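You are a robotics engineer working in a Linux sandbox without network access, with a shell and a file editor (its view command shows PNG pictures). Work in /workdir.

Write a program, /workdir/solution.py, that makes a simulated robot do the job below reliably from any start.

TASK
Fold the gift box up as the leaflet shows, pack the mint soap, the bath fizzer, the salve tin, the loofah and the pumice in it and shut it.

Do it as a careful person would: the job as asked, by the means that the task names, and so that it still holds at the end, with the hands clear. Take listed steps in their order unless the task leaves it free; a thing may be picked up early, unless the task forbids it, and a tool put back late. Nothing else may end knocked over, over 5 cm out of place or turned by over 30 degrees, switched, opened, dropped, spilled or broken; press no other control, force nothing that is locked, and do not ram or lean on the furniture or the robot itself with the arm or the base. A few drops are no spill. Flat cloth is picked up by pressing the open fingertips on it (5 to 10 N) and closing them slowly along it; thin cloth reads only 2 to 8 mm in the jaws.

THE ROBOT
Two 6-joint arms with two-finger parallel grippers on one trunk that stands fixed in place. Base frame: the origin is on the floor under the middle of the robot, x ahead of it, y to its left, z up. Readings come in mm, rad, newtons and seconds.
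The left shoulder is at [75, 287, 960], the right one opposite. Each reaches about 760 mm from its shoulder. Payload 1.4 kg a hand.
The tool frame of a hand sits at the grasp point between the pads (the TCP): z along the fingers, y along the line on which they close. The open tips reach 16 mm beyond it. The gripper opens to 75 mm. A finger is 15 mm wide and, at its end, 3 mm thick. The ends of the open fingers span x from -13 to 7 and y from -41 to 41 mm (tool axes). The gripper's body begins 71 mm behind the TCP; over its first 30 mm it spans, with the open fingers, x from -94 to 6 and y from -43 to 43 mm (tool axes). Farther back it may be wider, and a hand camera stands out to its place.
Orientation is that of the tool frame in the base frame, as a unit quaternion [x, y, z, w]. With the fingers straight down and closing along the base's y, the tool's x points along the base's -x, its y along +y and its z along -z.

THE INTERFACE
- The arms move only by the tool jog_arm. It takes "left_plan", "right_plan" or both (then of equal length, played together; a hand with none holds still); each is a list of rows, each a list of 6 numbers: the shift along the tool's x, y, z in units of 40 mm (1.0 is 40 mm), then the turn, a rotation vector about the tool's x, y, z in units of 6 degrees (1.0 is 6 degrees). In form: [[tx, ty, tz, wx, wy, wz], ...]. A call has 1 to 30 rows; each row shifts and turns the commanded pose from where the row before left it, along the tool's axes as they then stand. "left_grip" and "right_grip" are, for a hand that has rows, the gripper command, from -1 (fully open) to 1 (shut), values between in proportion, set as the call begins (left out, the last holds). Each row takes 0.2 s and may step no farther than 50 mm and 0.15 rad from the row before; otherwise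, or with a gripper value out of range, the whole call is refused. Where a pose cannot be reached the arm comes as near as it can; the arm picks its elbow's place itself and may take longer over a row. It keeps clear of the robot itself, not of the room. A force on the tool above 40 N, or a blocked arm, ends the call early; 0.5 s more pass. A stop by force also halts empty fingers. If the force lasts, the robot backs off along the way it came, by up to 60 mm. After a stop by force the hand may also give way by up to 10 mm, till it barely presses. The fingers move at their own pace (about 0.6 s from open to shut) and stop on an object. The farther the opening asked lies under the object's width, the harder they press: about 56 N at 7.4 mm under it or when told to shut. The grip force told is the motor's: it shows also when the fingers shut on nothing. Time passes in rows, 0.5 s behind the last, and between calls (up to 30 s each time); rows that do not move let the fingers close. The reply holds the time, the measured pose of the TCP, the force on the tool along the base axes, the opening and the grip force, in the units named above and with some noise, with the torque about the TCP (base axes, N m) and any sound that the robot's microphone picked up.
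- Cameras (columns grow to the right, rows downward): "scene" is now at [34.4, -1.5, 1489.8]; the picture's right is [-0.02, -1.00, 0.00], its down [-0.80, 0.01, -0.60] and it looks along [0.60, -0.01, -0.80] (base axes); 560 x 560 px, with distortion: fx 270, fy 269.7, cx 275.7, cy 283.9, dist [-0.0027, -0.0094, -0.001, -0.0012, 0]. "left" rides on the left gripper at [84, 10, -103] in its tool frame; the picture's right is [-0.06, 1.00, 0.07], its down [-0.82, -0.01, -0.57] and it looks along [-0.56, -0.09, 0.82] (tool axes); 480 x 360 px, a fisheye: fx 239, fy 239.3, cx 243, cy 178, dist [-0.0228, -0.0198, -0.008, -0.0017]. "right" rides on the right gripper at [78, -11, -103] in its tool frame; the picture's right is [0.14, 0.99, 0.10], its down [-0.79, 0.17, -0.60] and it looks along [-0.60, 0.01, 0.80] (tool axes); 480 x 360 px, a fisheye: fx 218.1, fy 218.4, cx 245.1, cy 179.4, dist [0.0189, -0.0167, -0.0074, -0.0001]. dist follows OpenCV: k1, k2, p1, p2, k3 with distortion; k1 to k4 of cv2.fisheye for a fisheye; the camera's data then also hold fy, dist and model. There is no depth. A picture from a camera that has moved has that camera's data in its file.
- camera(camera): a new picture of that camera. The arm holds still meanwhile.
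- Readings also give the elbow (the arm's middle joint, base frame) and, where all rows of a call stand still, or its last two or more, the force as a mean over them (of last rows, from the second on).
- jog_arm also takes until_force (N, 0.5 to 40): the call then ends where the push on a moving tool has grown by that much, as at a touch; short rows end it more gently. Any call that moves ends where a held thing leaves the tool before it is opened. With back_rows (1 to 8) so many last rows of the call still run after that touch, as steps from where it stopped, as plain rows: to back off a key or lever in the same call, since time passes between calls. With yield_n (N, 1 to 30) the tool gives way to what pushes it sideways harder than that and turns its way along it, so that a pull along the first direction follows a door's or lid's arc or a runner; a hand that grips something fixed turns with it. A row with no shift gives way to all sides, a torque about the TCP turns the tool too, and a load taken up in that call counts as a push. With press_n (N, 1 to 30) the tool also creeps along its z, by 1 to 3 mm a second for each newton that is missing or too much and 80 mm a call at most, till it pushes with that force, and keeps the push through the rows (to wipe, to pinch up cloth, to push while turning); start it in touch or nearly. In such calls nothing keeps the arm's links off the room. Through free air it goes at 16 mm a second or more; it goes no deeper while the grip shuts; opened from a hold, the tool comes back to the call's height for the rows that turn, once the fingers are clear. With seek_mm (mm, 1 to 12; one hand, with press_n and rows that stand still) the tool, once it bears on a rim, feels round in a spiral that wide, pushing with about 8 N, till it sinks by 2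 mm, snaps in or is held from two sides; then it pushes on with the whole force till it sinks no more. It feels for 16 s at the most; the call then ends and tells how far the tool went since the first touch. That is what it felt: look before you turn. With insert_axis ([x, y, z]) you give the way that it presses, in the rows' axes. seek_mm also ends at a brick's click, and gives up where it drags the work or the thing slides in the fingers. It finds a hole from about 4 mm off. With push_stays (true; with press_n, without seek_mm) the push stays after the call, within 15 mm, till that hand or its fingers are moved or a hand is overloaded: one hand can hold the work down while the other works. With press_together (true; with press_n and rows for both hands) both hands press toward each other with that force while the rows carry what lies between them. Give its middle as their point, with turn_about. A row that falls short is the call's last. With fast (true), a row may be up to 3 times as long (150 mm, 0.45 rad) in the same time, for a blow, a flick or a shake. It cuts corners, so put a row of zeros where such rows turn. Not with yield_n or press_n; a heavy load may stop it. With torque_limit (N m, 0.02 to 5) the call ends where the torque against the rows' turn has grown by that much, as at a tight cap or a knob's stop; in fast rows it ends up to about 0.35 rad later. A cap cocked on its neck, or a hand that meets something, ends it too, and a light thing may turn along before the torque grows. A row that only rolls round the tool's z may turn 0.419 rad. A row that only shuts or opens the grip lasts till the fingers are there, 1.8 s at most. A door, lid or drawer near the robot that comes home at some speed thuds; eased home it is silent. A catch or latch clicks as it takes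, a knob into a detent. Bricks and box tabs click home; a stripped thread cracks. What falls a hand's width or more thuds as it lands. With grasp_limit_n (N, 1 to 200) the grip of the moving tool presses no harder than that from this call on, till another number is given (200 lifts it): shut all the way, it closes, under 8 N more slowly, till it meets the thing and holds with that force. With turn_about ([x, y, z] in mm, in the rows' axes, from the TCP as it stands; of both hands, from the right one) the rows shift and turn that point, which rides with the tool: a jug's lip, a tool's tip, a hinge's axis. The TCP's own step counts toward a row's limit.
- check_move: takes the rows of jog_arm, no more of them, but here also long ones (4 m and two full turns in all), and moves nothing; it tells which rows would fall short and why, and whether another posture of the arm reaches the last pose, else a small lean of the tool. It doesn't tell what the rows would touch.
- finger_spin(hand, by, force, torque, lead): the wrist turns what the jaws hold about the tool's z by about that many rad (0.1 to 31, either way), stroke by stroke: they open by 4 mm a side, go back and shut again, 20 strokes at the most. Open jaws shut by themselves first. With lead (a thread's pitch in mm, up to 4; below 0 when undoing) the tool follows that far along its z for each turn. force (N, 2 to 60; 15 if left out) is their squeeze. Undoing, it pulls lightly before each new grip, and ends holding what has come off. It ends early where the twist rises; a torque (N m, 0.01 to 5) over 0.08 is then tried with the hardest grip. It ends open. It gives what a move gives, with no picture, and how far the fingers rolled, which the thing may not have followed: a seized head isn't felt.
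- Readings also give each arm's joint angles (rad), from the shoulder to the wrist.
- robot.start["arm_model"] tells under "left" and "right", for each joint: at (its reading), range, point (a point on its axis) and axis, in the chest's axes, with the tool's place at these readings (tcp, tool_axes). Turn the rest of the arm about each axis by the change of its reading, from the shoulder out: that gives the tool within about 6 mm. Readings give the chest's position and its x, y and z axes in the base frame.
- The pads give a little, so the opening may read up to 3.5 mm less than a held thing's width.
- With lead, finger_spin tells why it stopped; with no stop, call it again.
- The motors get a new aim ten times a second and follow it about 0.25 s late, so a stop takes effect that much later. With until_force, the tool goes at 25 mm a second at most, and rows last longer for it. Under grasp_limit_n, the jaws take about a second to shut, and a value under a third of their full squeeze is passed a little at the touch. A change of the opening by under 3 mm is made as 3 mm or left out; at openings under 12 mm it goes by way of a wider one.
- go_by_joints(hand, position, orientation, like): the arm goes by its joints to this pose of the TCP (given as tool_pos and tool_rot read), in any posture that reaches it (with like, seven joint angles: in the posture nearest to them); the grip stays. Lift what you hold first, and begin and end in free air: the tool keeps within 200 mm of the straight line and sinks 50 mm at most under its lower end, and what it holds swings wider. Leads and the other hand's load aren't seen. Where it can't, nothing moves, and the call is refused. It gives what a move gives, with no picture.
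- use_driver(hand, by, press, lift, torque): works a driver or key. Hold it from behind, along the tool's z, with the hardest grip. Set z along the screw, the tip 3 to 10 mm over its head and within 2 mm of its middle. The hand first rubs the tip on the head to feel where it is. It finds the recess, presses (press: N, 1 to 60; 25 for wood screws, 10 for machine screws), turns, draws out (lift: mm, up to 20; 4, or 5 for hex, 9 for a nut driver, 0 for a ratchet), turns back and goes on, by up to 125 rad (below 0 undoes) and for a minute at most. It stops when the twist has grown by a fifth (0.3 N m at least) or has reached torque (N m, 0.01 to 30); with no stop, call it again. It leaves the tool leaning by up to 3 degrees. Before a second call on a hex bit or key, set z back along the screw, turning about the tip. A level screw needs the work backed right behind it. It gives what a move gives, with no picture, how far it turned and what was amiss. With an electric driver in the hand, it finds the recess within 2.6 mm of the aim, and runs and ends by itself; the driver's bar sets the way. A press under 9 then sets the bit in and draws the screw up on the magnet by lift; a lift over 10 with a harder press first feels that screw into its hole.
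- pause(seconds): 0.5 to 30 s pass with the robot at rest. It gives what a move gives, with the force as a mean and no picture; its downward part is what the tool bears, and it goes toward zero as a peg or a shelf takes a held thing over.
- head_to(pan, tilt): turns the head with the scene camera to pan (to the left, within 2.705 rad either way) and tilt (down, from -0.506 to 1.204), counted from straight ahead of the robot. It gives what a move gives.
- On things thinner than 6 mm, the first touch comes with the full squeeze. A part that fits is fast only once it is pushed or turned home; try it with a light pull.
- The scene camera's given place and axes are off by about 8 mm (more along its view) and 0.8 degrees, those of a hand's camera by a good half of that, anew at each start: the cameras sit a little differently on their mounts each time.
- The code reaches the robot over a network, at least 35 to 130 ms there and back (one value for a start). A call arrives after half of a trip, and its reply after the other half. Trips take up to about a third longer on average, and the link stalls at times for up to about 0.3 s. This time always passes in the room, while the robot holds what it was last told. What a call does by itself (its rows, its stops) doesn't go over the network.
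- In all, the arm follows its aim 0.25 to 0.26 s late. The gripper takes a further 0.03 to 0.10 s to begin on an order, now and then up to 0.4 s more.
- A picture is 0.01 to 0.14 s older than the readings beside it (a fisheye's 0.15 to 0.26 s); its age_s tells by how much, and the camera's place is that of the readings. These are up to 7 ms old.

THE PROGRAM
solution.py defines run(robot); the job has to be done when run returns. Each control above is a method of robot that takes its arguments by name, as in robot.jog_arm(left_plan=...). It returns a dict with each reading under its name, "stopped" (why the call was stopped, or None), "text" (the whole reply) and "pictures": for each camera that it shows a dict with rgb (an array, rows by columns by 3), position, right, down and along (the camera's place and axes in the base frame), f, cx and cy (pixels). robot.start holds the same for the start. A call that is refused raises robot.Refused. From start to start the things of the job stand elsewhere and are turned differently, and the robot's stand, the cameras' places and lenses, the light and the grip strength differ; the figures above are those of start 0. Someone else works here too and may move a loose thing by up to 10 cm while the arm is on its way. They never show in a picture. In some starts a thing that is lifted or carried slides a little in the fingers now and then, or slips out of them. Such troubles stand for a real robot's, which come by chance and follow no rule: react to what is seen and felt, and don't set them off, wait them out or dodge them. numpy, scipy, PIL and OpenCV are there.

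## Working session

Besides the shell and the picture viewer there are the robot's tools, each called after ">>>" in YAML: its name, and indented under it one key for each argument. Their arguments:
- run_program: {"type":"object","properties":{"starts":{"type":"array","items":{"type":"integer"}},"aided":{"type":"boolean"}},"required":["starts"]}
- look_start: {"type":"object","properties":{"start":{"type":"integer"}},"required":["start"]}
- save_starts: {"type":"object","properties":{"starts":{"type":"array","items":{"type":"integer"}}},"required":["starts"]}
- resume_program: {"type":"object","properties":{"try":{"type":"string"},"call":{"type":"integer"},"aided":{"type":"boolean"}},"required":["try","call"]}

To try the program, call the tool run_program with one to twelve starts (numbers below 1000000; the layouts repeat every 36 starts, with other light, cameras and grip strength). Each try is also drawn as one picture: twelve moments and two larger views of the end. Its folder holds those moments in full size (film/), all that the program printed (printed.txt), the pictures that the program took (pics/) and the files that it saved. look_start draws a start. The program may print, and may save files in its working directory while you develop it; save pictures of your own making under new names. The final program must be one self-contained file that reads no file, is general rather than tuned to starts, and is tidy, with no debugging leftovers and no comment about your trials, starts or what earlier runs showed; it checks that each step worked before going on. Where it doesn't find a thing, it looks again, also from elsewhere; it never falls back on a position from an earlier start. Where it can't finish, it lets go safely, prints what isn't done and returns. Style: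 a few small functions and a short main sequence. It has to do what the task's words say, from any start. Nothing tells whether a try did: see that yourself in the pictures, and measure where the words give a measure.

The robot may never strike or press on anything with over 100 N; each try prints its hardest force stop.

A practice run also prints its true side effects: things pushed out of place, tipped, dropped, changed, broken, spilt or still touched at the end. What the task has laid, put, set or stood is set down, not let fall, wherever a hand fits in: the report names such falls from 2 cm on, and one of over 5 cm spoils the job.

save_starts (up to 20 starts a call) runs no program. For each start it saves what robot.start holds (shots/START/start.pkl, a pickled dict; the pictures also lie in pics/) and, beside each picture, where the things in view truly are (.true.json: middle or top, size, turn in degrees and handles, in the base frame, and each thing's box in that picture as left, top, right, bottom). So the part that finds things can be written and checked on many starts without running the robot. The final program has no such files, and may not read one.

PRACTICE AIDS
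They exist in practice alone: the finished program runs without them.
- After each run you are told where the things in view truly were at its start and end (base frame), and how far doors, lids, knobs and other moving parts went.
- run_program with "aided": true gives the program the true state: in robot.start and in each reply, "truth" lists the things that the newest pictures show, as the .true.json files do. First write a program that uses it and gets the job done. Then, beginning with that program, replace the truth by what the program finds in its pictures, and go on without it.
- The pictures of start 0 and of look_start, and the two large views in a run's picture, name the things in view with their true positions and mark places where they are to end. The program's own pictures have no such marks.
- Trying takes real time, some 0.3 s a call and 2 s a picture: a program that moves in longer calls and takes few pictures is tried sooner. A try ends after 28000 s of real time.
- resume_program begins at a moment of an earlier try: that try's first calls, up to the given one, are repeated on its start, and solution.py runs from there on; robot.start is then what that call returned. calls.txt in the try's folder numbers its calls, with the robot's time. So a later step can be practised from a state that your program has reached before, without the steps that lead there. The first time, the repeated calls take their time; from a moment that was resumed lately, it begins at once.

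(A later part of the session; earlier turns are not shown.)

```bash
cd /workdir; echo ------; cat dev/kin.py; echo ------; cat dev/vis.py
```

```text
------
import cv2
import numpy as np
from scipy.spatial.transform import Rotation as Rot

SIDE = {"left": 1.0, "right": -1.0}
JOINT_RANGE = np.array([[-2.583, 3.019], [-1.536, 2.059], [0.035, 3.054],
                        [-1.536, 1.536], [0.035, 3.107], [-2.059, 2.059]])
UPPER_ARM, FOREARM, FOREARM_BEND = 264.0, np.hypot(245, 60), np.arctan2(60, 245)
DOWN = np.diag([-1.0, 1.0, -1.0])


def vec(*values):
    return np.array(values, float)


def unit(v):
    return np.asarray(v, float) / np.linalg.norm(v)


def turn(axis, degrees):
    """Rotation matrix about a named axis or a vector."""
    axis = np.eye(3)["xyz".index(axis)] if isinstance(axis, str) else unit(axis)
    return cv2.Rodrigues(axis * np.radians(degrees))[0]


def joints_for(hand, p, R):
    """The six joint angles that put the tool at a pose, or stretch the arm toward it."""
    side = SIDE[hand]
    wrist = p - R @ vec(44.0, 0, 166.3) - vec(60, 300 * side, 960)
    azimuth = np.arctan2(wrist[1], wrist[0])
    local = turn("z", -np.degrees(azimuth)) @ R
    pitch = np.arctan2(-local[2, 2], local[0, 2])
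    yaw = np.arcsin(np.clip(local[1, 2], -1, 1))
    rest = (turn("y", np.degrees(pitch)) @ turn("z", np.degrees(yaw))).T @ local
    roll = np.arctan2(rest[2, 1], rest[1, 1])
    out = np.hypot(*wrist[:2]) - 20 - 74 * np.cos(pitch)
    up = wrist[2] + 74 * np.sin(pitch)
    cosine = (out ** 2 + up ** 2 - UPPER_ARM ** 2 - FOREARM ** 2) / (2 * UPPER_ARM * FOREARM)
    cosine = np.clip(cosine, -1, 1)
    bend = np.arccos(cosine)
    shoulder = np.arctan2(out, up) - np.arctan2(FOREARM * np.sin(bend), UPPER_ARM + FOREARM * cosine)
    elbow = bend + FOREARM_BEND
    return vec(-side * azimuth, shoulder, elbow, pitch - shoulder - elbow + np.pi / 2,
               np.pi / 2 + side * yaw, -side * roll)


def slack(hand, p, R):
    """How many degrees the tightest joint has left at a pose."""
    q = joints_for(hand, p, R)
    return np.degrees(min((q - JOINT_RANGE[:, 0]).min(), (JOINT_RANGE[:, 1] - q).min(), q[2] - 0.45))


STIFFNESS = vec(80, 80, 80, 10, 10, 10) * 1000.0


def pose_for(hand, q):
    """The tool's pose at six joint angles."""
    side = SIDE[hand]
    fore = q[1] + q[2] - FOREARM_BEND
    pitch = q[1] + q[2] + q[3] - np.pi / 2
    wrist = vec(20 + UPPER_ARM * np.sin(q[1]) + FOREARM * np.sin(fore) + 74 * np.cos(pitch), 0,
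                UPPER_ARM * np.cos(q[1]) + FOREARM * np.cos(fore) - 74 * np.sin(pitch))
    swing = Rot.from_euler("z", -side * q[0]).as_matrix()
    R = swing @ Rot.from_euler("YZX", [pitch, side * (q[4] - np.pi / 2), -side * q[5]]).as_matrix()
    R = R @ np.array([[0.0, 0, 1], [0, 1, 0], [-1, 0, 0]])
    return vec(60, 300 * side, 960) + swing @ wrist + R @ vec(44.0, 0, 166.3), R


def jacobian(hand, q, point=vec(0, 0, 0)):
    p, R = pose_for(hand, q)
    columns = []
    for step in np.eye(6) * 1e-5:
        p1, R1 = pose_for(hand, q + step)
        columns.append(np.r_[p1 + R1 @ point - p - R @ point, Rot.from_matrix(R1 @ R.T).as_rotvec()] / 1e-5)
    return np.array(columns).T


def loaded(hand, p, R, force, point=vec(0, 0, 16)):
    """The pose to command so that the soft arm, held at p and R, pushes with a force."""
    q = joints_for(hand, p, R)
    return pose_for(hand, q + jacobian(hand, q, point)[:3].T @ force / STIFFNESS)
------
CARD = 3.0
GLARE = 0.4
PLAY = [0.15, 0.12, 0.12, 0.3, 0.3, 0.3]


def mirrored(half):
    return list(half) + [(u, -v) for u, v in reversed(half)]


def box_panels():
    """name: (parent, a point of the hinge, its axis, outline), all on the flat blank.

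    The box's frame has its origin on the table under the middle of the floor,
    u from the front wall to the lid, v to the left and w up.
    """
    panels = {
        "floor": (None, None, None, mirrored([(-76.5, 96.5), (76.5, 96.5)])),
        "front": ("floor", (-76.5, 0), (0, 1), mirrored([(-126, 98), (-76.5, 98)])),
        "top": ("front", (-126, 0), (0, 1), mirrored([(-132.5, 94.5), (-126, 94.5)])),
        "inner": ("top", (-132.5, 0), (0, 1), mirrored(
            [(-178.6, 35), (-181.8, 37), (-181.8, 69), (-178.6, 71), (-178.6, 91), (-132.5, 94.5)])),
        "back": ("floor", (76.5, 0), (0, -1), mirrored([(76.5, 97), (126, 97)])),
        "lid": ("back", (126, 0), (0, -1), mirrored([(126, 91.5), (268.5, 91.5)])),
        "flap": ("lid", (268.5, 0), (0, -1), mirrored([(268.5, 87), (309, 75)])),
    }
    for name, s in SIDE.items():
        def on_side(points):
            return [(u, s * v) for u, v in points][::int(s)]
        panels[name + " side"] = ("floor", (0, 96.5 * s), (s, 0), on_side(
            [(-73.2, 96.5), (-73.2, 146), (73.2, 146), (73.2, 96.5)]))
        panels[name + " front ear"] = (name + " side", (-73.2, 0), (0, 1), on_side(
            [(-132, 100), (-132, 134), (-114, 144.3), (-73.2, 144.3), (-73.2, 100)]))
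        panels[name + " back ear"] = (name + " side", (73.2, 0), (0, -1), on_side(
            [(73.2, 99.5), (73.2, 144), (110, 144), (128.2, 133), (128.2, 99.5)]))
        panels[name + " wing"] = ("lid", (0, 91.5 * s), (s, 0), on_side(
            [(131, 91.5), (134, 102), (142, 112), (156, 123), (177, 132.3), (246, 132.3), (262, 91.5)]))
    return panels


PANELS = box_panels()
FOLDS = list(PANELS)[1:]


def panel_frames(folds):
    """For each panel the (R, t) that takes flat points to their places at these fold angles."""
    frames = {"floor": (np.eye(3), np.zeros(3))}
    for name, (parent, point, axis, _) in PANELS.items():
        if parent:
            R, t = frames[parent]
            hinge, own = vec(*point, CARD / 2), turn(vec(*axis, 0), folds.get(name, 0.0))
            frames[name] = (R @ own, R @ (hinge - own @ hinge) + t)
    return frames


def rim_samples(spacing=7.0):
    """Points along the panels' outlines: panel index, place and direction."""
    samples = []
    for index, (_, _, _, outline) in enumerate(PANELS.values()):
        for a, b in zip(outline, outline[1:] + outline[:1]):
            a, b = vec(*a, 0), vec(*b, 0)
            count = int(np.linalg.norm(b - a) / spacing)
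            for k in range(count):
                samples.append((index, a + (b - a) * (k + 0.5) / count, unit(b - a)))
    return [np.array(column) for column in zip(*samples)]


RIM_PANEL, RIM_POINT, RIM_ALONG = rim_samples()


class View:
    """One picture with its lens; mount is the camera's given place on its hand, or else in the base frame."""

    def __init__(self, name, picture, tool=None):
        self.name, self.lens = name, picture
        self.rgb = picture["rgb"].astype(np.float32)
        R = Rot.from_matrix(np.array([picture[k] for k in ("right", "down", "along")]).T).as_matrix()
        self.mount = (R, vec(*picture["position"]))
        if tool:
            self.mount = (tool[1].T @ R, tool[1].T @ (self.mount[1] - tool[0]))
            self.joints = joints_for(name, *tool)

    def pixels(self, X):
        """Pixels of points that are given in the camera's axes."""
        lens, d = self.lens, self.lens["dist"]
        if lens["model"] == "fisheye":
            radius = np.hypot(X[..., 0], X[..., 1]) + 1e-9
            angle = np.arctan2(radius, X[..., 2])
            t = np.minimum(angle, 1.25) ** 2
            scale = angle * (1 + t * (d[0] + t * (d[1] + t * (d[2] + t * d[3])))) / radius
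            x, y = X[..., 0] * scale, X[..., 1] * scale
        else:
            depth = np.maximum(X[..., 2], 1.0)
            a, b = X[..., 0] / depth, X[..., 1] / depth
            r = np.minimum(a * a + b * b, 3.0)
            scale = 1 + r * (d[0] + r * (d[1] + r * d[4]))
            x = a * scale + 2 * d[2] * a * b + d[3] * (r + 2 * a * a)
            y = b * scale + d[2] * (r + 2 * b * b) + 2 * d[3] * a * b
        return np.stack([lens["f"] * x + lens["cx"], lens["fy"] * y + lens["cy"]], -1)


def sample(image, pixels):
    flat = pixels.reshape(len(pixels), -1, 2).astype(np.float32)
    values = cv2.remap(image, flat[..., 0], flat[..., 1], cv2.INTER_LINEAR)
    return values.reshape(pixels.shape[:-1] + image.shape[2:])


def placed(folds, panel, points):
    frames = list(panel_frames(folds).values())
    R, t = np.array([f[0] for f in frames]), np.array([f[1] for f in frames])
    return np.einsum("nij,nj->ni", R[panel], points) + t[panel]


def silhouette(view, R, t, folds):
    """The rim points on the box's outline in a picture, where R and t take box points to the camera."""
    height, width = view.rgb.shape[:2]
    mask = np.zeros((2 * height, 2 * width), np.uint8)
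    for (_, _, _, outline), (Rp, tp) in zip(PANELS.values(), panel_frames(folds).values()):
        ring = np.array([np.linspace(vec(*a, CARD / 2), vec(*b, CARD / 2), 8)
                         for a, b in zip(outline, outline[1:] + outline[:1])]).reshape(-1, 3)
        cv2.fillPoly(mask, [np.round(2 * view.pixels((ring @ Rp.T + tp) @ R.T + t)).astype(np.int32)], 255)

    def shown(points):
        return view.pixels(placed(folds, RIM_PANEL, points) @ R.T + t)

    low, high = shown(RIM_POINT), shown(RIM_POINT + vec(0, 0, CARD))
    along = shown(RIM_POINT + RIM_ALONG) - low
    length = np.linalg.norm(along, axis=1, keepdims=True) + 1e-9
    normal = along[:, ::-1] * vec(1, -1) / length
    middle, steps = (low + high) / 2, vec(1.5, 3, 5)[:, None]
    ahead, behind = (sample(mask, 2 * (middle[:, None] + s * steps * normal[:, None])) > 127 for s in (1, -1))
    normal *= np.where(ahead.all(1), -1, 1)[:, None]
    keep = (ahead.all(1) & ~behind.any(1)) | (behind.all(1) & ~ahead.any(1))
    keep &= (length[:, 0] > 0.12) & (middle > 4).all(1) & (middle < vec(width - 5, height - 5)).all(1)
    points = RIM_POINT + vec(0, 0, CARD) * (((high - low) * normal).sum(1) > 0)[:, None]
    return RIM_PANEL[keep], points[keep], normal[keep]


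def edge_offsets(view, pixels, normal, reach):
    """How far along each normal the card's edge lies in the picture, and how clear it is."""
    steps = np.arange(-reach - 3, reach + 3.01, 0.5)
    across = normal[:, ::-1] * vec(1, -1)
    line = pixels[:, None] + steps[:, None] * normal[:, None]
    colours = np.mean([sample(view.rgb, line + k * across[:, None]) for k in (-1.5, -0.5, 0.5, 1.5)], 0)
    pink = colours[..., 2] - 0.4 * colours[..., 1]
    total = np.cumsum(pink, 1)
    step = (2 * total[:, 5:-7] - total[:, 2:-10] - total[:, 9:-3] + pink[:, 6:-6]) / 3
    red = colours[..., 0]
    level = np.percentile(red[:, :4], 75)
    lit = (red[:, :-12] > 0.4 * level) & (red[:, 12:] > 0.22 * level) & (red[:, 6:-6] > 0.2 * level)
    score = step / (colours[:, :-12, 2] + 25) * lit
    best = np.argmax(score * (1 - 0.4 * (steps[6:-6] / reach) ** 2), 1)
    inner = np.clip(best, 1, score.shape[1] - 2)
    a, b, c = (step[np.arange(len(best)), inner + k] for k in (-1, 0, 1))
    fraction = np.clip(0.5 * (a - c) / np.minimum(a - 2 * b + c, -1e-6), -1, 1)
    clear = np.clip((score[np.arange(len(best)), inner] - 0.02) / 0.04, 0, 1) * (best == inner)
    return steps[6:-6][inner] + 0.5 * fraction, clear, lit[:, lit.shape[1] // 2]


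def fit_outline(view, model, start, reaches):
    """Fit model(z) -> (R, t, folds) to the box's outline, where z is standard normal beforehand.

    Gives z, what the picture tells about it (an information matrix) and the share of the outline that was met.
    """
    z = start.copy()
    for reach in reaches:
        panel, points, normal = silhouette(view, *model(z))
        if len(points) < 12:
            return z, None, 0.0

        def shown(values):
            R, t, folds = model(values)
            return view.pixels(placed(folds, panel, points) @ R.T + t) + GLARE * normal

        pixels = shown(z)
        offsets, clear, lit = edge_offsets(view, pixels, normal, reach)
        J = np.array([((shown(z + d) - pixels) * normal).sum(1) / 0.01 for d in 0.01 * np.eye(len(z))]).T
        change = np.zeros(len(z))
        for scale in reach * vec(1.5, 0.9, 0.6, 0.45, 0.3, 0.3):
            weight = clear / (1 + ((offsets - J @ change) / scale) ** 2) ** 2 / (0.3 * reach) ** 2
            information = J.T @ (J * weight[:, None])
            change = np.linalg.solve(information + np.eye(len(z)), J.T @ (weight * offsets) - z)
        z = z + change
    met = (clear > 0.3) & (np.abs(offsets - J @ change) < 1.2)
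    view.debug = (pixels, normal, offsets, clear, panel, points)
    return z, information, met.sum() / max(lit.sum(), 0.6 * len(met), 12)


def nudged(R, t, x):
    """A frame shifted by x[:3] (mm) and turned by x[3:6] (degrees) in its own axes."""
    return R @ Rot.from_rotvec(np.radians(x[3:6])).as_matrix(), t + R @ x[:3]


def fingertip(view, guess):
    """The pixel of the point of the dark finger near a guess, or None against a dark ground."""
    grid = np.stack(np.meshgrid(np.arange(-26, 26, 0.25), np.arange(-26, 30, 0.25)), -1) + guess
    red = sample(view.rgb[..., 0], grid)
    bright, dark = np.percentile(red[:100], 30), np.percentile(red, 4)
    if bright < 2.5 * dark + 20:
        return None
    _, labels, stats, _ = cv2.connectedComponentsWithStats((red < (bright + dark) / 2).astype(np.uint8))
    finger = 1 + np.argmax(stats[1:, 4])
    top = stats[finger, 1]
    if top == 0 or top + stats[finger, 3] < len(red):
        return None
    columns = np.nonzero(labels[top:top + 8] == finger)[1]
    return vec(grid[0, columns, 0].mean(), grid[top, 0, 1])


class Belief:
    """A Kalman filter over the box's place and folds and the errors of the arms and cameras."""

    def __init__(self):
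        spreads = {"box": [15, 15, 8, 3], "scene mount": [5, 5, 12, 0.7, 0.7, 0.7]}
        for hand in SIDE:
            spreads[hand + " joints"] = [1, 1, 1, 2.2, 2.2, 3.2]
            spreads[hand + " play"] = PLAY
            spreads[hand + " foot"] = [6, 6, 2]
            spreads[hand + " mount"] = [2.6, 2.6, 7, 0.4, 0.4, 0.4]
        spreads.update({name: [0.0] for name in FOLDS})
        ends = np.cumsum([len(s) for s in spreads.values()])
        self.at = {name: np.arange(end - len(s), end) for (name, s), end in zip(spreads.items(), ends)}
        self.mean = np.zeros(ends[-1])
        self.cov = np.diag(np.concatenate(list(spreads.values())) ** 2.0)

    def get(self, name, x=None):
        return (self.mean if x is None else x)[self.at[name]]

    def reset(self, name, value, spread):
        at = self.at[name]
        self.mean[at], self.cov[at], self.cov[:, at] = value, 0, 0
        self.cov[at, at] = np.square(spread)

    def loosen(self, name, spread):
        self.cov[self.at[name], self.at[name]] += np.square(spread)

    def folds(self, x=None):
        return {name: self.get(name, x)[0] for name in FOLDS}

    def box(self, x=None):
        place = self.get("box", x)
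        return turn("z", place[3]), place[:3]

    def joint_error(self, hand, x=None):
        return np.radians(self.get(hand + " joints", x) + self.get(hand + " play", x))

    def tool(self, hand, q, x=None):
        """Where the tool truly is at these joint readings."""
        p, R = pose_for(hand, q + self.joint_error(hand, x))
        return p + self.get(hand + " foot", x), R

    def camera(self, view, x=None):
        """Where the camera truly was for a picture."""
        R, p = nudged(*view.mount, self.get(view.name + " mount", x))
        if view.name not in SIDE:
            return R, p
        tool_p, tool_R = self.tool(view.name, view.joints, x)
        return tool_R @ R, tool_p + tool_R @ p

    def observe(self, predict, seen, noise):
        """Take in a measurement that predict(x) foretells, unless it is far off."""
        expected = predict(self.mean)
        H = np.array([(predict(self.mean + d) - expected) / 1e-3 for d in 1e-3 * np.eye(len(self.mean))]).T
        inverse = np.linalg.inv(H @ self.cov @ H.T + noise ** 2 * np.eye(len(H)))
        if (seen - expected) @ inverse @ (seen - expected) > 25:
            return False
        gain = self.cov @ H.T @ inverse
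        self.mean, self.cov = self.mean + gain @ (seen - expected), self.cov - gain @ H @ self.cov
        return True

    def see_fingers(self, view, opening):
        """Place the hand's camera by the two fingertips in its picture."""
        tips = np.array([[6.0, s * (opening / 2 + 1.6), 16.0] for s in (-1, 1)])

        def predict(x):
            R, p = nudged(*view.mount, self.get(view.name + " mount", x))
            return view.pixels((tips - p) @ R).ravel()

        found = [fingertip(view, guess) for guess in predict(self.mean).reshape(2, 2)]
        return all(tip is not None for tip in found) and self.observe(predict, np.ravel(found), 0.8)

    def see_box(self, view, enough=0.5):
        """Match the box to a picture; tells the share of its outline that was met."""
        used = np.concatenate([at for name, at in self.at.items()
                               if name == "box" or name in FOLDS or name.startswith(view.name)])
        sizes, axes = np.linalg.eigh(self.cov[np.ix_(used, used)])
        basis = self.cov[:, used] @ axes[:, sizes > 1e-5] / np.sqrt(sizes[sizes > 1e-5])

        def model(z):
            x = self.mean + basis @ z
            (camera_R, camera_p), (box_R, box_p) = self.camera(view, x), self.box(x)
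            return camera_R.T @ box_R, camera_R.T @ (box_p - camera_p), self.folds(x)

        count = basis.shape[1]
        starts = [np.zeros(count)] * 2 + list(np.random.default_rng(0).normal(size=(8, count)))
        best = (None, None, 0.0)
        for k, start in enumerate(starts):
            fit = fit_outline(view, model, start, (20, 13, 8, 5, 3, 3) if k else (8, 5, 3, 3))
            best = fit if fit[2] > best[2] + 0.01 else best
            if best[2] > 0.95 - 0.03 * k:
                break
        z, information, share = best
        if share >= enough:
            gained = np.eye(count) - np.linalg.inv(information + np.eye(count))
            self.mean, self.cov = self.mean + basis @ z, self.cov - basis @ gained @ basis.T
        return share
```

```bash
cd /workdir; cat dev/rig.py; echo ------; cat dev/dbg.py; echo ------; cat dev/mk.py; echo ------; cat dev/e4.py; echo -----; cat dev/L; ls dev runs
```

```text
TIP = vec(0, 0, 16)
OPEN, SHUT = 75.0, 0.0


def hand_turn(yaw=0.0, ahead=0.0, aside=0.0):
    """A tool orientation: fingers down, then leant ahead and to the left, then turned about the vertical."""
    return turn("z", yaw) @ turn("x", aside) @ turn("y", -ahead) @ DOWN


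class Aim:
    """Where a point of the tool is to be, how the tool is turned there and the force it is to push with."""

    def __init__(self, place, R, force=(0, 0, 0), point=TIP):
        self.place, self.R, self.force, self.point = vec(*place), R, vec(*force), vec(*point)

    def within(self, R, p):
        return Aim(R @ self.place + p, R @ self.R, R @ self.force, self.point)

    def toward(self, other, share):
        place = self.place + self.R @ (other.point - self.point)
        swing = Rot.from_rotvec(share * Rot.from_matrix(other.R @ self.R.T).as_rotvec()).as_matrix()
        return Aim(place + share * (other.place - place), swing @ self.R,
                   self.force + share * (other.force - self.force), other.point)


class Rig:
    """The robot, moved by true places and forces."""

    def __init__(self, robot):
        self.robot, self.reading, self.belief = robot, robot.start, Belief()
        self.command, self.aim = {}, {}
        self.trim = {hand: np.zeros(6) for hand in SIDE}
        self.heard = ""
        for hand in SIDE:
            self.take_over(hand)

    def read_pose(self, hand):
        return vec(*self.reading[hand + "_tool_pos"]), Rot.from_quat(self.reading[hand + "_tool_rot"]).as_matrix()

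    def joints(self, hand):
        return joints_for(hand, *self.read_pose(hand))

    def opening(self, hand):
        return self.reading[hand + "_gripper_width"]

    def take_over(self, hand):
        """Go on from where the arm stands."""
        self.command[hand] = self.read_pose(hand)
        self.aim[hand] = Aim(*self.belief.tool(hand, self.joints(hand)), point=(0, 0, 0))

    def where(self, hand, point=None):
        """The true place of a point of the tool in the box's frame."""
        (p, R), (box_R, box_p) = self.belief.tool(hand, self.joints(hand)), self.belief.box()
        return box_R.T @ (p + R @ (self.aim[hand].point if point is None else vec(*point)) - box_p)

    def joints_at(self, hand, aim):
        p = aim.place - aim.R @ aim.point - self.belief.get(hand + " foot")
        return joints_for(hand, p, aim.R) - self.belief.joint_error(hand)

    def command_for(self, hand, aim):
        """The pose to command so that the soft arm, held at the aim, pushes with its force."""
        q = self.joints_at(hand, aim)
        if aim.force.any():
            q = q + jacobian(hand, q, aim.point)[:3].T @ aim.force / STIFFNESS
        return pose_for(hand, np.clip(q + self.trim[hand], JOINT_RANGE[:, 0] + 0.03, JOINT_RANGE[:, 1] - 0.03))

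    def row_to(self, hand, aim):
        (p, R), (to_p, to_R) = self.command[hand], self.command_for(hand, aim)
        shift, swing = R.T @ (to_p - p), Rot.from_matrix(R.T @ to_R).as_rotvec()
        shift, swing = shift / max(1, np.linalg.norm(shift) / 48), swing / max(1, np.linalg.norm(swing) / 0.148)
        self.command[hand] = (p + R @ shift, R @ Rot.from_rotvec(swing).as_matrix())
        return np.r_[shift / 40, np.degrees(swing) / 6].tolist()

    def row_count(self, hand, aim, speed):
        (p, R), (to_p, to_R) = self.command[hand], self.command_for(hand, aim)
        return max(np.linalg.norm(to_p - p) / (0.2 * speed), Rot.from_matrix(R.T @ to_R).magnitude() / 0.12)

    def move(self, paths, speed=150, grip=None, frame=None, **options):
        """Lead the hands through their aims (in the box's frame), in step; tells whether nothing stopped them."""
        frame = frame or self.belief.box()
        plans = {hand: [] for hand in paths}
        for aims in zip(*paths.values()):
            goals = {hand: aim.within(*frame) for hand, aim in zip(paths, aims)}
            count = int(max(self.row_count(hand, goal, speed) for hand, goal in goals.items())) + 1
            for hand, goal in goals.items():
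                plans[hand] += [self.row_to(hand, self.aim[hand].toward(goal, (k + 1) / count)) for k in range(count)]
                self.aim[hand] = goal
        for hand, opening in (grip or {}).items():
            options[hand + "_grip"] = float(np.clip(1 - 2 * opening / OPEN, -1, 1))
        for first in range(0, len(next(iter(plans.values()))), 30):
            part = {hand + "_plan": rows[first:first + 30] for hand, rows in plans.items()}
            self.reading = self.robot.jog_arm(**part, **options)
            short = [hand for hand in SIDE if hand + " hand out of reach" in self.reading["text"]]
            if short or self.reading["stopped"]:
                for hand in SIDE if self.reading["stopped"] else short:
                    self.take_over(hand)
                return False
        return True

    def go(self, hand, *aims, grip=None, **options):
        return self.move({hand: aims}, grip=None if grip is None else {hand: grip}, **options)

    def stay(self, hand, **options):
        return self.go(hand, self.aim[hand], frame=BASE, **options)

    def settle(self, hand, within=1.0):
        """Work off what the joints' friction leaves between a free hand and its aim."""
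        for _ in range(4):
            goal, q = self.joints_at(hand, self.aim[hand]), self.joints(hand)
            if np.linalg.norm(pose_for(hand, goal)[0] - pose_for(hand, q)[0]) < within:
                break
            self.trim[hand] = np.clip(self.trim[hand] + 0.8 * (goal - q), -0.025, 0.025)
            self.stay(hand)
        self.trim[hand] = np.zeros(6)

    def picture(self, camera):
        self.reading = self.robot.pause(seconds=0.5)
        picture = self.robot.camera(camera=camera)["pictures"][camera]
        if camera not in SIDE:
            return View(camera, picture)
        self.belief.reset(camera + " play", 0, PLAY)
        return View(camera, picture, self.read_pose(camera))

    def look(self, camera, enough=0.5):
        """Bring the belief up to date with a new picture; tells whether the box was recognised in it."""
        view = self.picture(camera)
        if camera in SIDE and self.opening(camera) > 70:
            self.belief.see_fingers(view, self.opening(camera))
        return self.belief.see_box(view, enough) >= enough


BASE = (np.eye(3), np.zeros(3))
------


import pickle, copy, base64, time
np.set_printoptions(precision=1,suppress=True,linewidth=200)
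SHORT={'front wall':'front','wall top':'top','inner wall':'inner','back wall':'back','lid flap':'flap','left lid wing':'left wing','right lid wing':'right wing'}
ABBR=lambda k:''.join(w[0] for w in k.split()) if ' ' in k else k
class Spy:
    def __init__(s,robot): s.r=robot; s.Refused=robot.Refused; s.T={}; s.cur={}; s.n=0; s.snd=[]; s.start=s.note(robot.start)
    def note(s,r):
        s.cur={t['name']:t for t in r.get('truth',[])}; s.T.update(s.cur)
        for k,v in r.items():
            if 'out of reach' in k or (k=='stopped' and v): say('  !!',s.n,k,v)
            if 'sound' in k or 'hear' in k: say('  ~~',s.n,k,v)
        return r
    def __getattr__(s,k):
        def f(**kw):
            r=getattr(s.r,k)(**kw); s.n+=1; return s.note(r)
        return f
LOG=[]
def say(*a):
    with open('log.txt','a') as f: print(*a,file=f)
def tfolds(T):
    return {SHORT.get(k[9:],k[9:]):t['now'] for k,t in T.items() if 'now' in t}
def tbox(rig):
    b=rig.robot.cur.get('gift box')
    if not b: return ''
    R,p=rig.belief.box(); d=np.round(R.T@(vec(*b['centre'])-p-vec(0,0,1.5)),1)
    return f"{d} {((b['yaw']+90-rig.belief.get('box')[3]+180)%360-180) if 'yaw' in b else 99:.1f}"+(f" tilt{b['tilt']}" if b.get('tilt') else '')
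def sh(rig,h=None,tag=''):
    R,p=rig.belief.box(); o=[]
    for h in ([h] if h else SIDE):
        o+=[h[0],np.round(R.T@(rig.aim[h].place-p)).astype(int),rig.where(h),'F',np.round(R.T@rig.reading[h+'_ft_force']).astype(int),f'w{rig.opening(h):.0f}']
    say(rig.robot.n,tag,*o,'|',tbox(rig),' '.join(f'{ABBR(k)}={v:.1f}' if abs(v)<10 else f'{ABBR(k)}={v:.0f}' for k,v in sorted(tfolds(rig.robot.cur).items()) if abs(v)>.5))
_see=Belief.see_box; _pic=Rig.picture; _move=Rig.move
RIG=[]; VERB=[1]
def picture(rig,cam):
    v=_pic(rig,cam); LOG.append(dict(n=rig.robot.n,name=cam,pic=v.lens,tool=rig.read_pose(cam) if cam in SIDE else None,before=(rig.belief.mean.copy(),rig.belief.cov.copy()),truth=dict(rig.robot.cur),q={h:rig.joints(h) for h in SIDE},w={h:rig.opening(h) for h in SIDE})); return v
def see_box(b,view,*a,**k):
    LOG[-1]['before']=(b.mean.copy(),b.cov.copy()); t=time.process_time()
    r=_see(b,view,*a,**k); LOG[-1]['after']=b.mean.copy(); tf=tfolds(RIG[0].robot.cur)
    say(RIG[0].robot.n,'see',view.name,f'#{len(LOG)-1} {r:.2f} {time.process_time()-t:.1f}s',b.get('box'),'err',tbox(RIG[0]),' '.join(f"{ABBR(k)}={v:.0f}"+(f"/{tf[k]:.0f}" if k in tf else '') for k,v in b.folds().items() if abs(v)>1 or abs(tf.get(k,0))>2))
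    return r
def move(rig,paths,*a,**k):
    r=_move(rig,paths,*a,**k)
    if VERB[0]: sh(rig,list(paths)[0] if len(paths)==1 else None)
    return r
Belief.see_box=see_box; Rig.picture=picture; Rig.move=move
MARKS={}
def mark(rig,name):
    rig.reading=rig.robot.pause(seconds=0.5)
    MARKS[name]=copy.deepcopy(dict({k:v for k,v in rig.__dict__.items() if k not in('robot','reading','belief','aim')},n=rig.robot.n,T=rig.robot.T,belief=rig.belief.__dict__,aim={h:a.__dict__ for h,a in rig.aim.items()}))
    say('== mark',name,rig.robot.n,f"t={rig.reading['time_s']:.0f}")
def begin(robot):
    rig=Rig(Spy(robot)); RIG[:]=[rig]
    if RESUME:
        m=pickle.loads(base64.b64decode(RESUME)); rig.robot.n=m.pop('n'); rig.robot.T=m.pop('T'); rig.belief.__dict__.update(m.pop('belief')); rig.aim={h:Aim(**a) for h,a in m.pop('aim').items()}; rig.__dict__.update(m)
    return rig
def run(robot):
    rig=begin(robot)
    try: main(rig)
    finally:
        pickle.dump(LOG,open('log.pkl','wb')); pickle.dump(MARKS,open('marks.pkl','wb'))
------
import sys,pickle,base64,glob,os
exp=sys.argv[1]; res='None'; st='None'
if len(sys.argv)>2:
    run=glob.glob(f'/workdir/runs/{int(sys.argv[2].split("_")[0]):03d}_start{sys.argv[2].split("_")[1] if "_" in sys.argv[2] else "*"}')[0]; m=pickle.load(open(run+'/marks.pkl','rb'))[sys.argv[3]]
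    res=repr(base64.b64encode(pickle.dumps(m))); st=repr(sys.argv[3]); print(os.path.basename(run),'call',m['n'])
parts=[p for p in ('kin','vis','find','rig','job','dbg') if os.path.exists(f'/workdir/dev/{p}.py')]
open('/workdir/solution.py','w').write(''.join(open(f'/workdir/dev/{p}.py').read() for p in parts)+f'RESUME={res}\nSTAGE={st}\n'+open(f'/workdir/dev/{exp}.py').read())
------
O=hand_turn
PARK={'left':Aim((250,560,940),DOWN),'right':Aim((280,-480,940),DOWN)}
def calibrate(rig):
    VERB[0]=0
    b=rig.robot.T['gift box']; rig.belief.reset('box',[*b['centre'][:2],741,b['yaw']+90],[10,10,8,2])
    rig.move({h:[PARK[h]] for h in SIDE},frame=BASE)
    rig.robot.head_to(pan=0.2,tilt=1.1); rig.look('scene')
    for h,s in SIDE.items():
        for (u,v,w),yaw,fw,sd in [((-10,0,130),-20,0,0),((0,40,70),-80,10,0),((0,70,60),0,5,-30)]:
            rig.go(h,Aim((u,s*v,w),O(s*yaw,fw,s*sd))); rig.look(h)
        rig.go(h,Aim((0,s*200,120),O(0,5,-20*s)))
    for k in rig.belief.at:
        if k not in FOLDS and 'play' not in k: say(k,rig.belief.get(k),np.sqrt(np.diag(rig.belief.cov))[rig.belief.at[k]])
    VERB[0]=1
def main(rig):
    calibrate(rig)
    RR=O(10,10,35)
    rig.go('right',Aim((0,-20,25),RR),grip=0); rig.go('right',Aim((0,-20,3),RR),Aim((0,-20,2),RR,(0,0,-12)),speed=50)
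    mark(rig,'held')
    RL=O(0,0,-20); pt=(0,37.5,16)
    A=lambda u,v,w,F=(0,0,0):Aim((u,v,w),RL,F,pt)
    for u in (0,0,-100,-100):
        rig.go('left',A(u,156,15)); 
        if u==0: rig.look('left')
        rig.go('left',A(u,156,0),A(u,156,0,(0,0,-4)),speed=30)
        rig.go('left',A(u,145,0,(0,-5,-3)),speed=30)
        rig.go('left',A(u,145,3,(0,-5,1)))
        rig.go('left',A(u,145,6,(0,-5,1)))
        rig.go('left',A(u,145,10,(0,-5,1)))
        rig.go('left',A(u,170,20))
-----
#!/bin/bash
cat $(ls -d /workdir/runs/* | tail -1)/log.txt | sed 's/  */ /g; s/\[ /[/g; s/ \]/]/g'
dev:
L
cal0.py
cal1.py
dbg.py
dv.py
e1.py
e2.py
e3.py
e4.py
fit0.py
geo.py
kin.py
lib0.py
mk.py
mont.py
outline.py
rig.py
tips.py
vis.py
vis_old.py

runs:
003_start0
004_start27
005_start27
006_start27
007_start33
008_start1
008_start3
008_start33
009_start33
010_start27
```

```bash
cd /workdir; dev/L; ls runs/010_start27 runs/010_start27/film; ls shots/27 shots/27/pics
```

```text
4 see scene #0 0.96 0.0s [363.5 124.1 734.9 6.9] err [4. -4.6 -3.4] -0.9 
7 see left #1 0.95 0.1s [365.4 120.8 732.1 6.7] err [2.5 -1.1 -0.6] -0.7 
10 see left #2 0.96 0.0s [364.5 119.8 734. 6.7] err [3.5 -0.2 -2.5] -0.7 
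13 see left #3 0.96 0.0s [365. 120.9 733.2 6.5] err [2.9 -1.2 -1.7] -0.5 
17 see right #4 0.93 0.1s [365.9 122. 733.3 6.6] err [1.9 -2.2 -1.8] -0.6 
20 see right #5 0.96 0.0s [366. 122.2 733. 6.7] err [1.7 -2.4 -1.5] -0.7 
23 see right #6 1.00 0.0s [366. 122.2 732.5 6.6] err [1.7 -2.4 -1.] -0.6 
box [366. 122.2 732.5 6.6] [3.7 4. 2.7 0.5]
scene mount [1.6 -2.4 -7. -0.4 0.2 0.5] [4.1 3.7 3.4 0.2 0.3 0.5]
left joints [-1. -0.5 0.3 0.7 -1.4 0.4] [0.6 0.6 0.7 0.6 0.3 0.7]
left foot [-0.3 2.6 -0.] [4.1 4. 1.9]
left mount [0.2 1.2 3.3 -0.5 0.3 0.2] [0.8 0.6 0.9 0.2 0.3 0.2]
right joints [-0. 0. 0.5 -0.4 0.9 0.8] [0.5 0.5 0.6 0.5 0.3 0.6]
right foot [-1.7 -1.7 0.2] [4.4 4. 1.9]
right mount [-0.3 -5.4 -10.1 0.2 -0.2 0.1] [0.8 0.6 0.9 0.2 0.3 0.2]
25 r [0 -20 25] [-2.2 -22.7 25.6] F [-5 -4 2] w0 | [1.7 -2.4 -1.] -0.6 
26 r [0 -20 2] [-1.2 -23.4 2.8] F [0 -1 13] w0 | [1.7 -2.4 -1.] -0.6 
== mark held 27 t=42
28 l [0 156 15] [-0.7 155.1 16.3] F [-1 0 1] w75 | [1.7 -2.4 -1.] -0.6 
30 see left #7 0.94 0.1s [366.8 122.1 732.6 6.5] err [0.9 -2.3 -1.1] -0.5 
31 l [0 156 0] [1.1 156.6 1.4] F [0 1 7] w75 | [0.9 -2.3 -1.1] -0.5 
32 l [0 145 0] [1.5 145.3 1.9] F [0 6 4] w75 | [0.9 -2.3 -1.1] -0.5 
33 l [0 145 3] [1.6 145.2 2.5] F [1 6 -1] w75 | [0.9 -2.3 -1.1] -0.5 
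34 l [0 145 6] [1.7 145.1 4.4] F [1 5 -2] w75 | [0.9 -2.3 -1.1] -0.5 ls=1.7
35 l [0 145 10] [1.8 145. 6.9] F [0 4 -2] w75 | [0.9 -2.3 -1.1] -0.5 ls=5.1
36 l [0 170 20] [-1.6 169.2 17.2] F [0 -1 -1] w75 | [0.9 -2.3 -1.1] -0.5 ls=0.7
37 l [0 156 15] [1.4 157.1 15.9] F [0 1 1] w75 | [0.9 -2.3 -1.1] -0.5 ls=0.7
39 see left #8 0.97 0.0s [367.2 122.2 732.5 6.5] err [0.6 -2.2 -1.] -0.5 
40 l [0 156 0] [0.6 157.3 1.2] F [0 1 6] w75 | [0.6 -2.2 -1.] -0.5 ls=0.7
41 l [0 145 0] [1.6 145.1 2.1] F [-1 6 5] w75 | [0.6 -2.2 -1.] -0.5 ls=0.6
42 l [0 145 3] [1.7 145.1 2.6] F [1 5 -1] w75 | [0.6 -2.2 -1.] -0.5 ls=0.6
43 l [0 145 6] [1.4 145.3 3.4] F [2 4 -2] w75 | [0.6 -2.2 -1.] -0.5 ls=1.2
44 l [0 145 10] [1.5 145.3 6.5] F [0 5 -3] w75 | [0.6 -2.2 -1.] -0.5 ls=5.0
45 l [0 170 20] [-1.1 169.6 17.2] F [3 -2 -3] w75 | [0.6 -2.2 -1.] -0.5 ls=0.6
46 l [-100 156 15] [-99.8 156.5 14.3] F [4 0 -2] w75 | [0.6 -2.2 -1.] -0.5 ls=0.6
 !! 47 left hand out of reach, approached as far as the arm can row 3 (row 3: the arm would meet the robot's body; short by 5.0 mm and 0.0 rad)
47 l [-99 127 35] [-98.9 126.6 35.1] F [0 -1 2] w75 | [0.6 -2.2 -1.] -0.5 ls=0.6
 !! 48 left hand out of reach, approached as far as the arm can row 1 (row 1: the arm would meet the robot's body; short by 5.0 mm and 0.017 rad)
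48 l [-99 126 35] [-98.9 126.1 34.6] F [-3 1 2] w75 | [0.6 -2.2 -1.] -0.5 ls=0.6
49 l [-100 145 3] [-97.2 124.5 7.7] F [0 1 1] w75 | [0.6 -2.2 -1.] -0.5 ls=0.6
50 l [-100 145 6] [-97.8 124.6 8.] F [1 1 -1] w75 | [0.6 -2.2 -1.] -0.5 ls=0.6
51 l [-100 145 10] [-97.4 124.9 12.] F [1 1 -2] w75 | [0.6 -2.2 -1.] -0.5 ls=0.6
52 l [-100 170 20] [-101.4 167.6 17.6] F [0 -1 -1] w75 | [0.6 -2.2 -1.] -0.5 ls=0.6
53 l [-100 156 15] [-99.5 154.5 14.7] F [-1 0 0] w75 | [0.6 -2.2 -1.] -0.5 ls=0.6
 !! 54 left hand out of reach, approached as far as the arm can row 3 (row 3: the arm would meet the robot's body; short by 5.0 mm and 0.0 rad)
54 l [-100 125 36] [-100. 125. 35.6] F [1 1 1] w75 | [0.6 -2.2 -1.] -0.5 ls=0.6
 !! 55 left hand out of reach, approached as far as the arm can row 1 (row 1: the arm would meet the robot's body; short by 3.0 mm and 0.017 rad)
55 l [-100 123 36] [-99.8 123.4 35.5] F [0 1 -1] w75 | [0.6 -2.2 -1.] -0.5 ls=0.6
56 l [-100 145 3] [-95.5 124.8 7.4] F [2 0 0] w75 | [0.6 -2.2 -1.] -0.5 ls=0.6
57 l [-100 145 6] [-97. 125.4 7.8] F [0 -1 -1] w75 | [0.6 -2.2 -1.] -0.5 ls=0.6
58 l [-100 145 10] [-97.3 125.1 12.2] F [0 1 -2] w75 | [0.6 -2.2 -1.] -0.5 ls=0.6
59 l [-100 170 20] [-103. 169.4 17.] F [0 -1 -2] w75 | [0.6 -2.2 -1.] -0.5 ls=0.6
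runs/010_start27:
calls.txt
film
film.png
log.pkl
log.txt
marks.pkl
pics
printed.txt
solution.py

runs/010_start27/film:
00_0s.png
01_5s.png
02_6s.png
03_19s.png
04_26s.png
05_34s.png
06_41s.png
07_46s.png
08_52s.png
09_63s.png
10_68s.png
11_72s.png
shots/27:
pics
start.pkl

shots/27/pics:
000_left.json
000_left.png
000_left.true.json
000_right.json
000_right.png
000_right.true.json
000_scene.json
000_scene.png
000_scene.true.json
```

>>> look_start:
  start: 27

```text
time_s: 0.0
left_tool_pos: [264.3, 74.9, 1010.0]
left_tool_rot: [-0.001, 1.0, 0.0, 0.003]
left_ft_force: [0.5, 0.3, 0.0]
left_wrist_torque: [0.01, 0.0, -0.01]
left_gripper_width: 74.9
left_grasp_force: 0.0
left_joint angles: [0.738, 0.246, 0.0, 1.428, 1.464, 1.576, 0.74]
left_elbow: [122.0, 243.1, 1216.0]
right_tool_pos: [300.2, -256.2, 1007.2]
right_tool_rot: [0.001, 1.0, 0.003, 0.001]
right_ft_force: [0.4, -0.1, -0.2]
right_wrist_torque: [0.01, 0.0, 0.01]
right_gripper_width: 74.9
right_grasp_force: 0.0
right_joint angles: [0.148, 0.059, 0.0, 1.656, 1.424, 1.564, 0.15]
right_elbow: [95.0, -295.2, 1224.0]
chest position: [-0.1, 0.0, 959.9]
chest axes: [[1.0, 0.0, 0.0], [0.0, 1.0, 0.0], [0.0, 0.0, 1.0]]
head pan, tilt: [-0.134, 1.134]
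pictures: runs/011_start27/pics/000_scene.png, runs/011_start27/pics/000_right.png, runs/011_start27/pics/000_left.png
```

View /workdir/runs/011_start27/pics/000_scene.png

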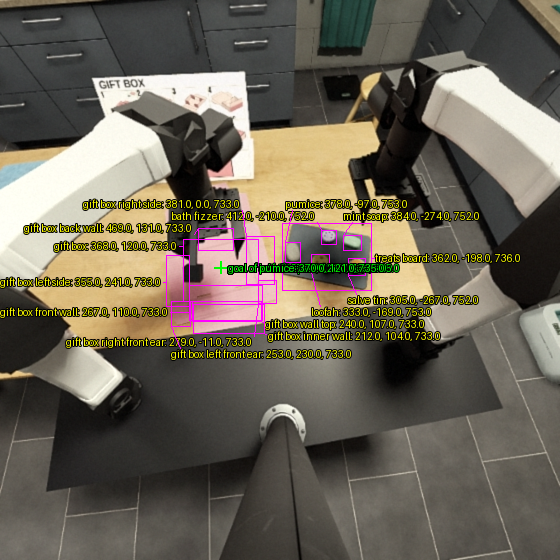

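View /workdir/runs/010_start27/film.png

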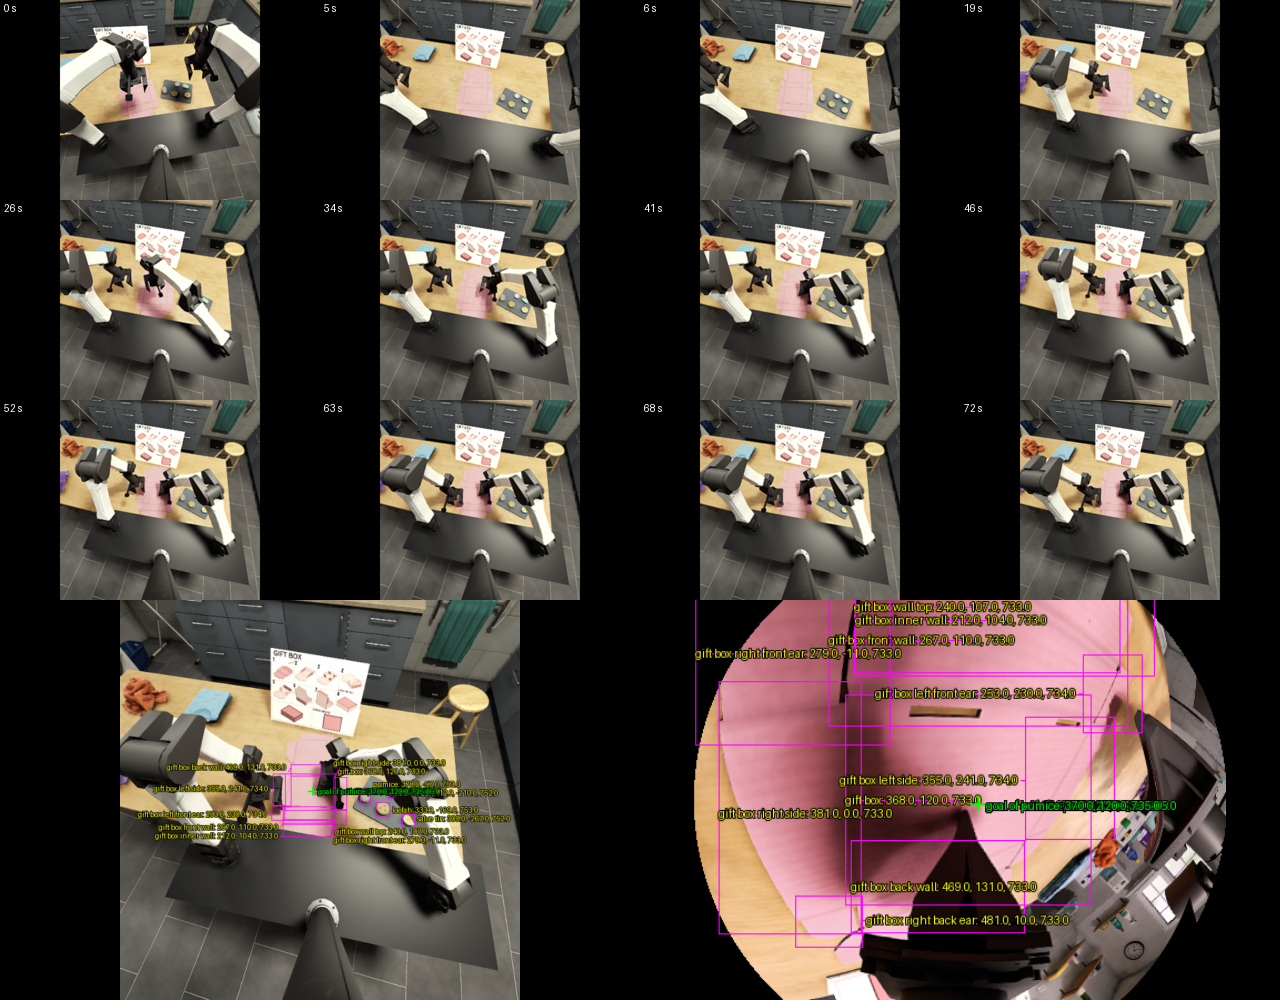

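```bash
cd /workdir; python3 -c "
import json
for t in json.load(open('shots/27/pics/000_scene.true.json')): print(t)
" | cut -c1-420
```

```text
time_s
things
```

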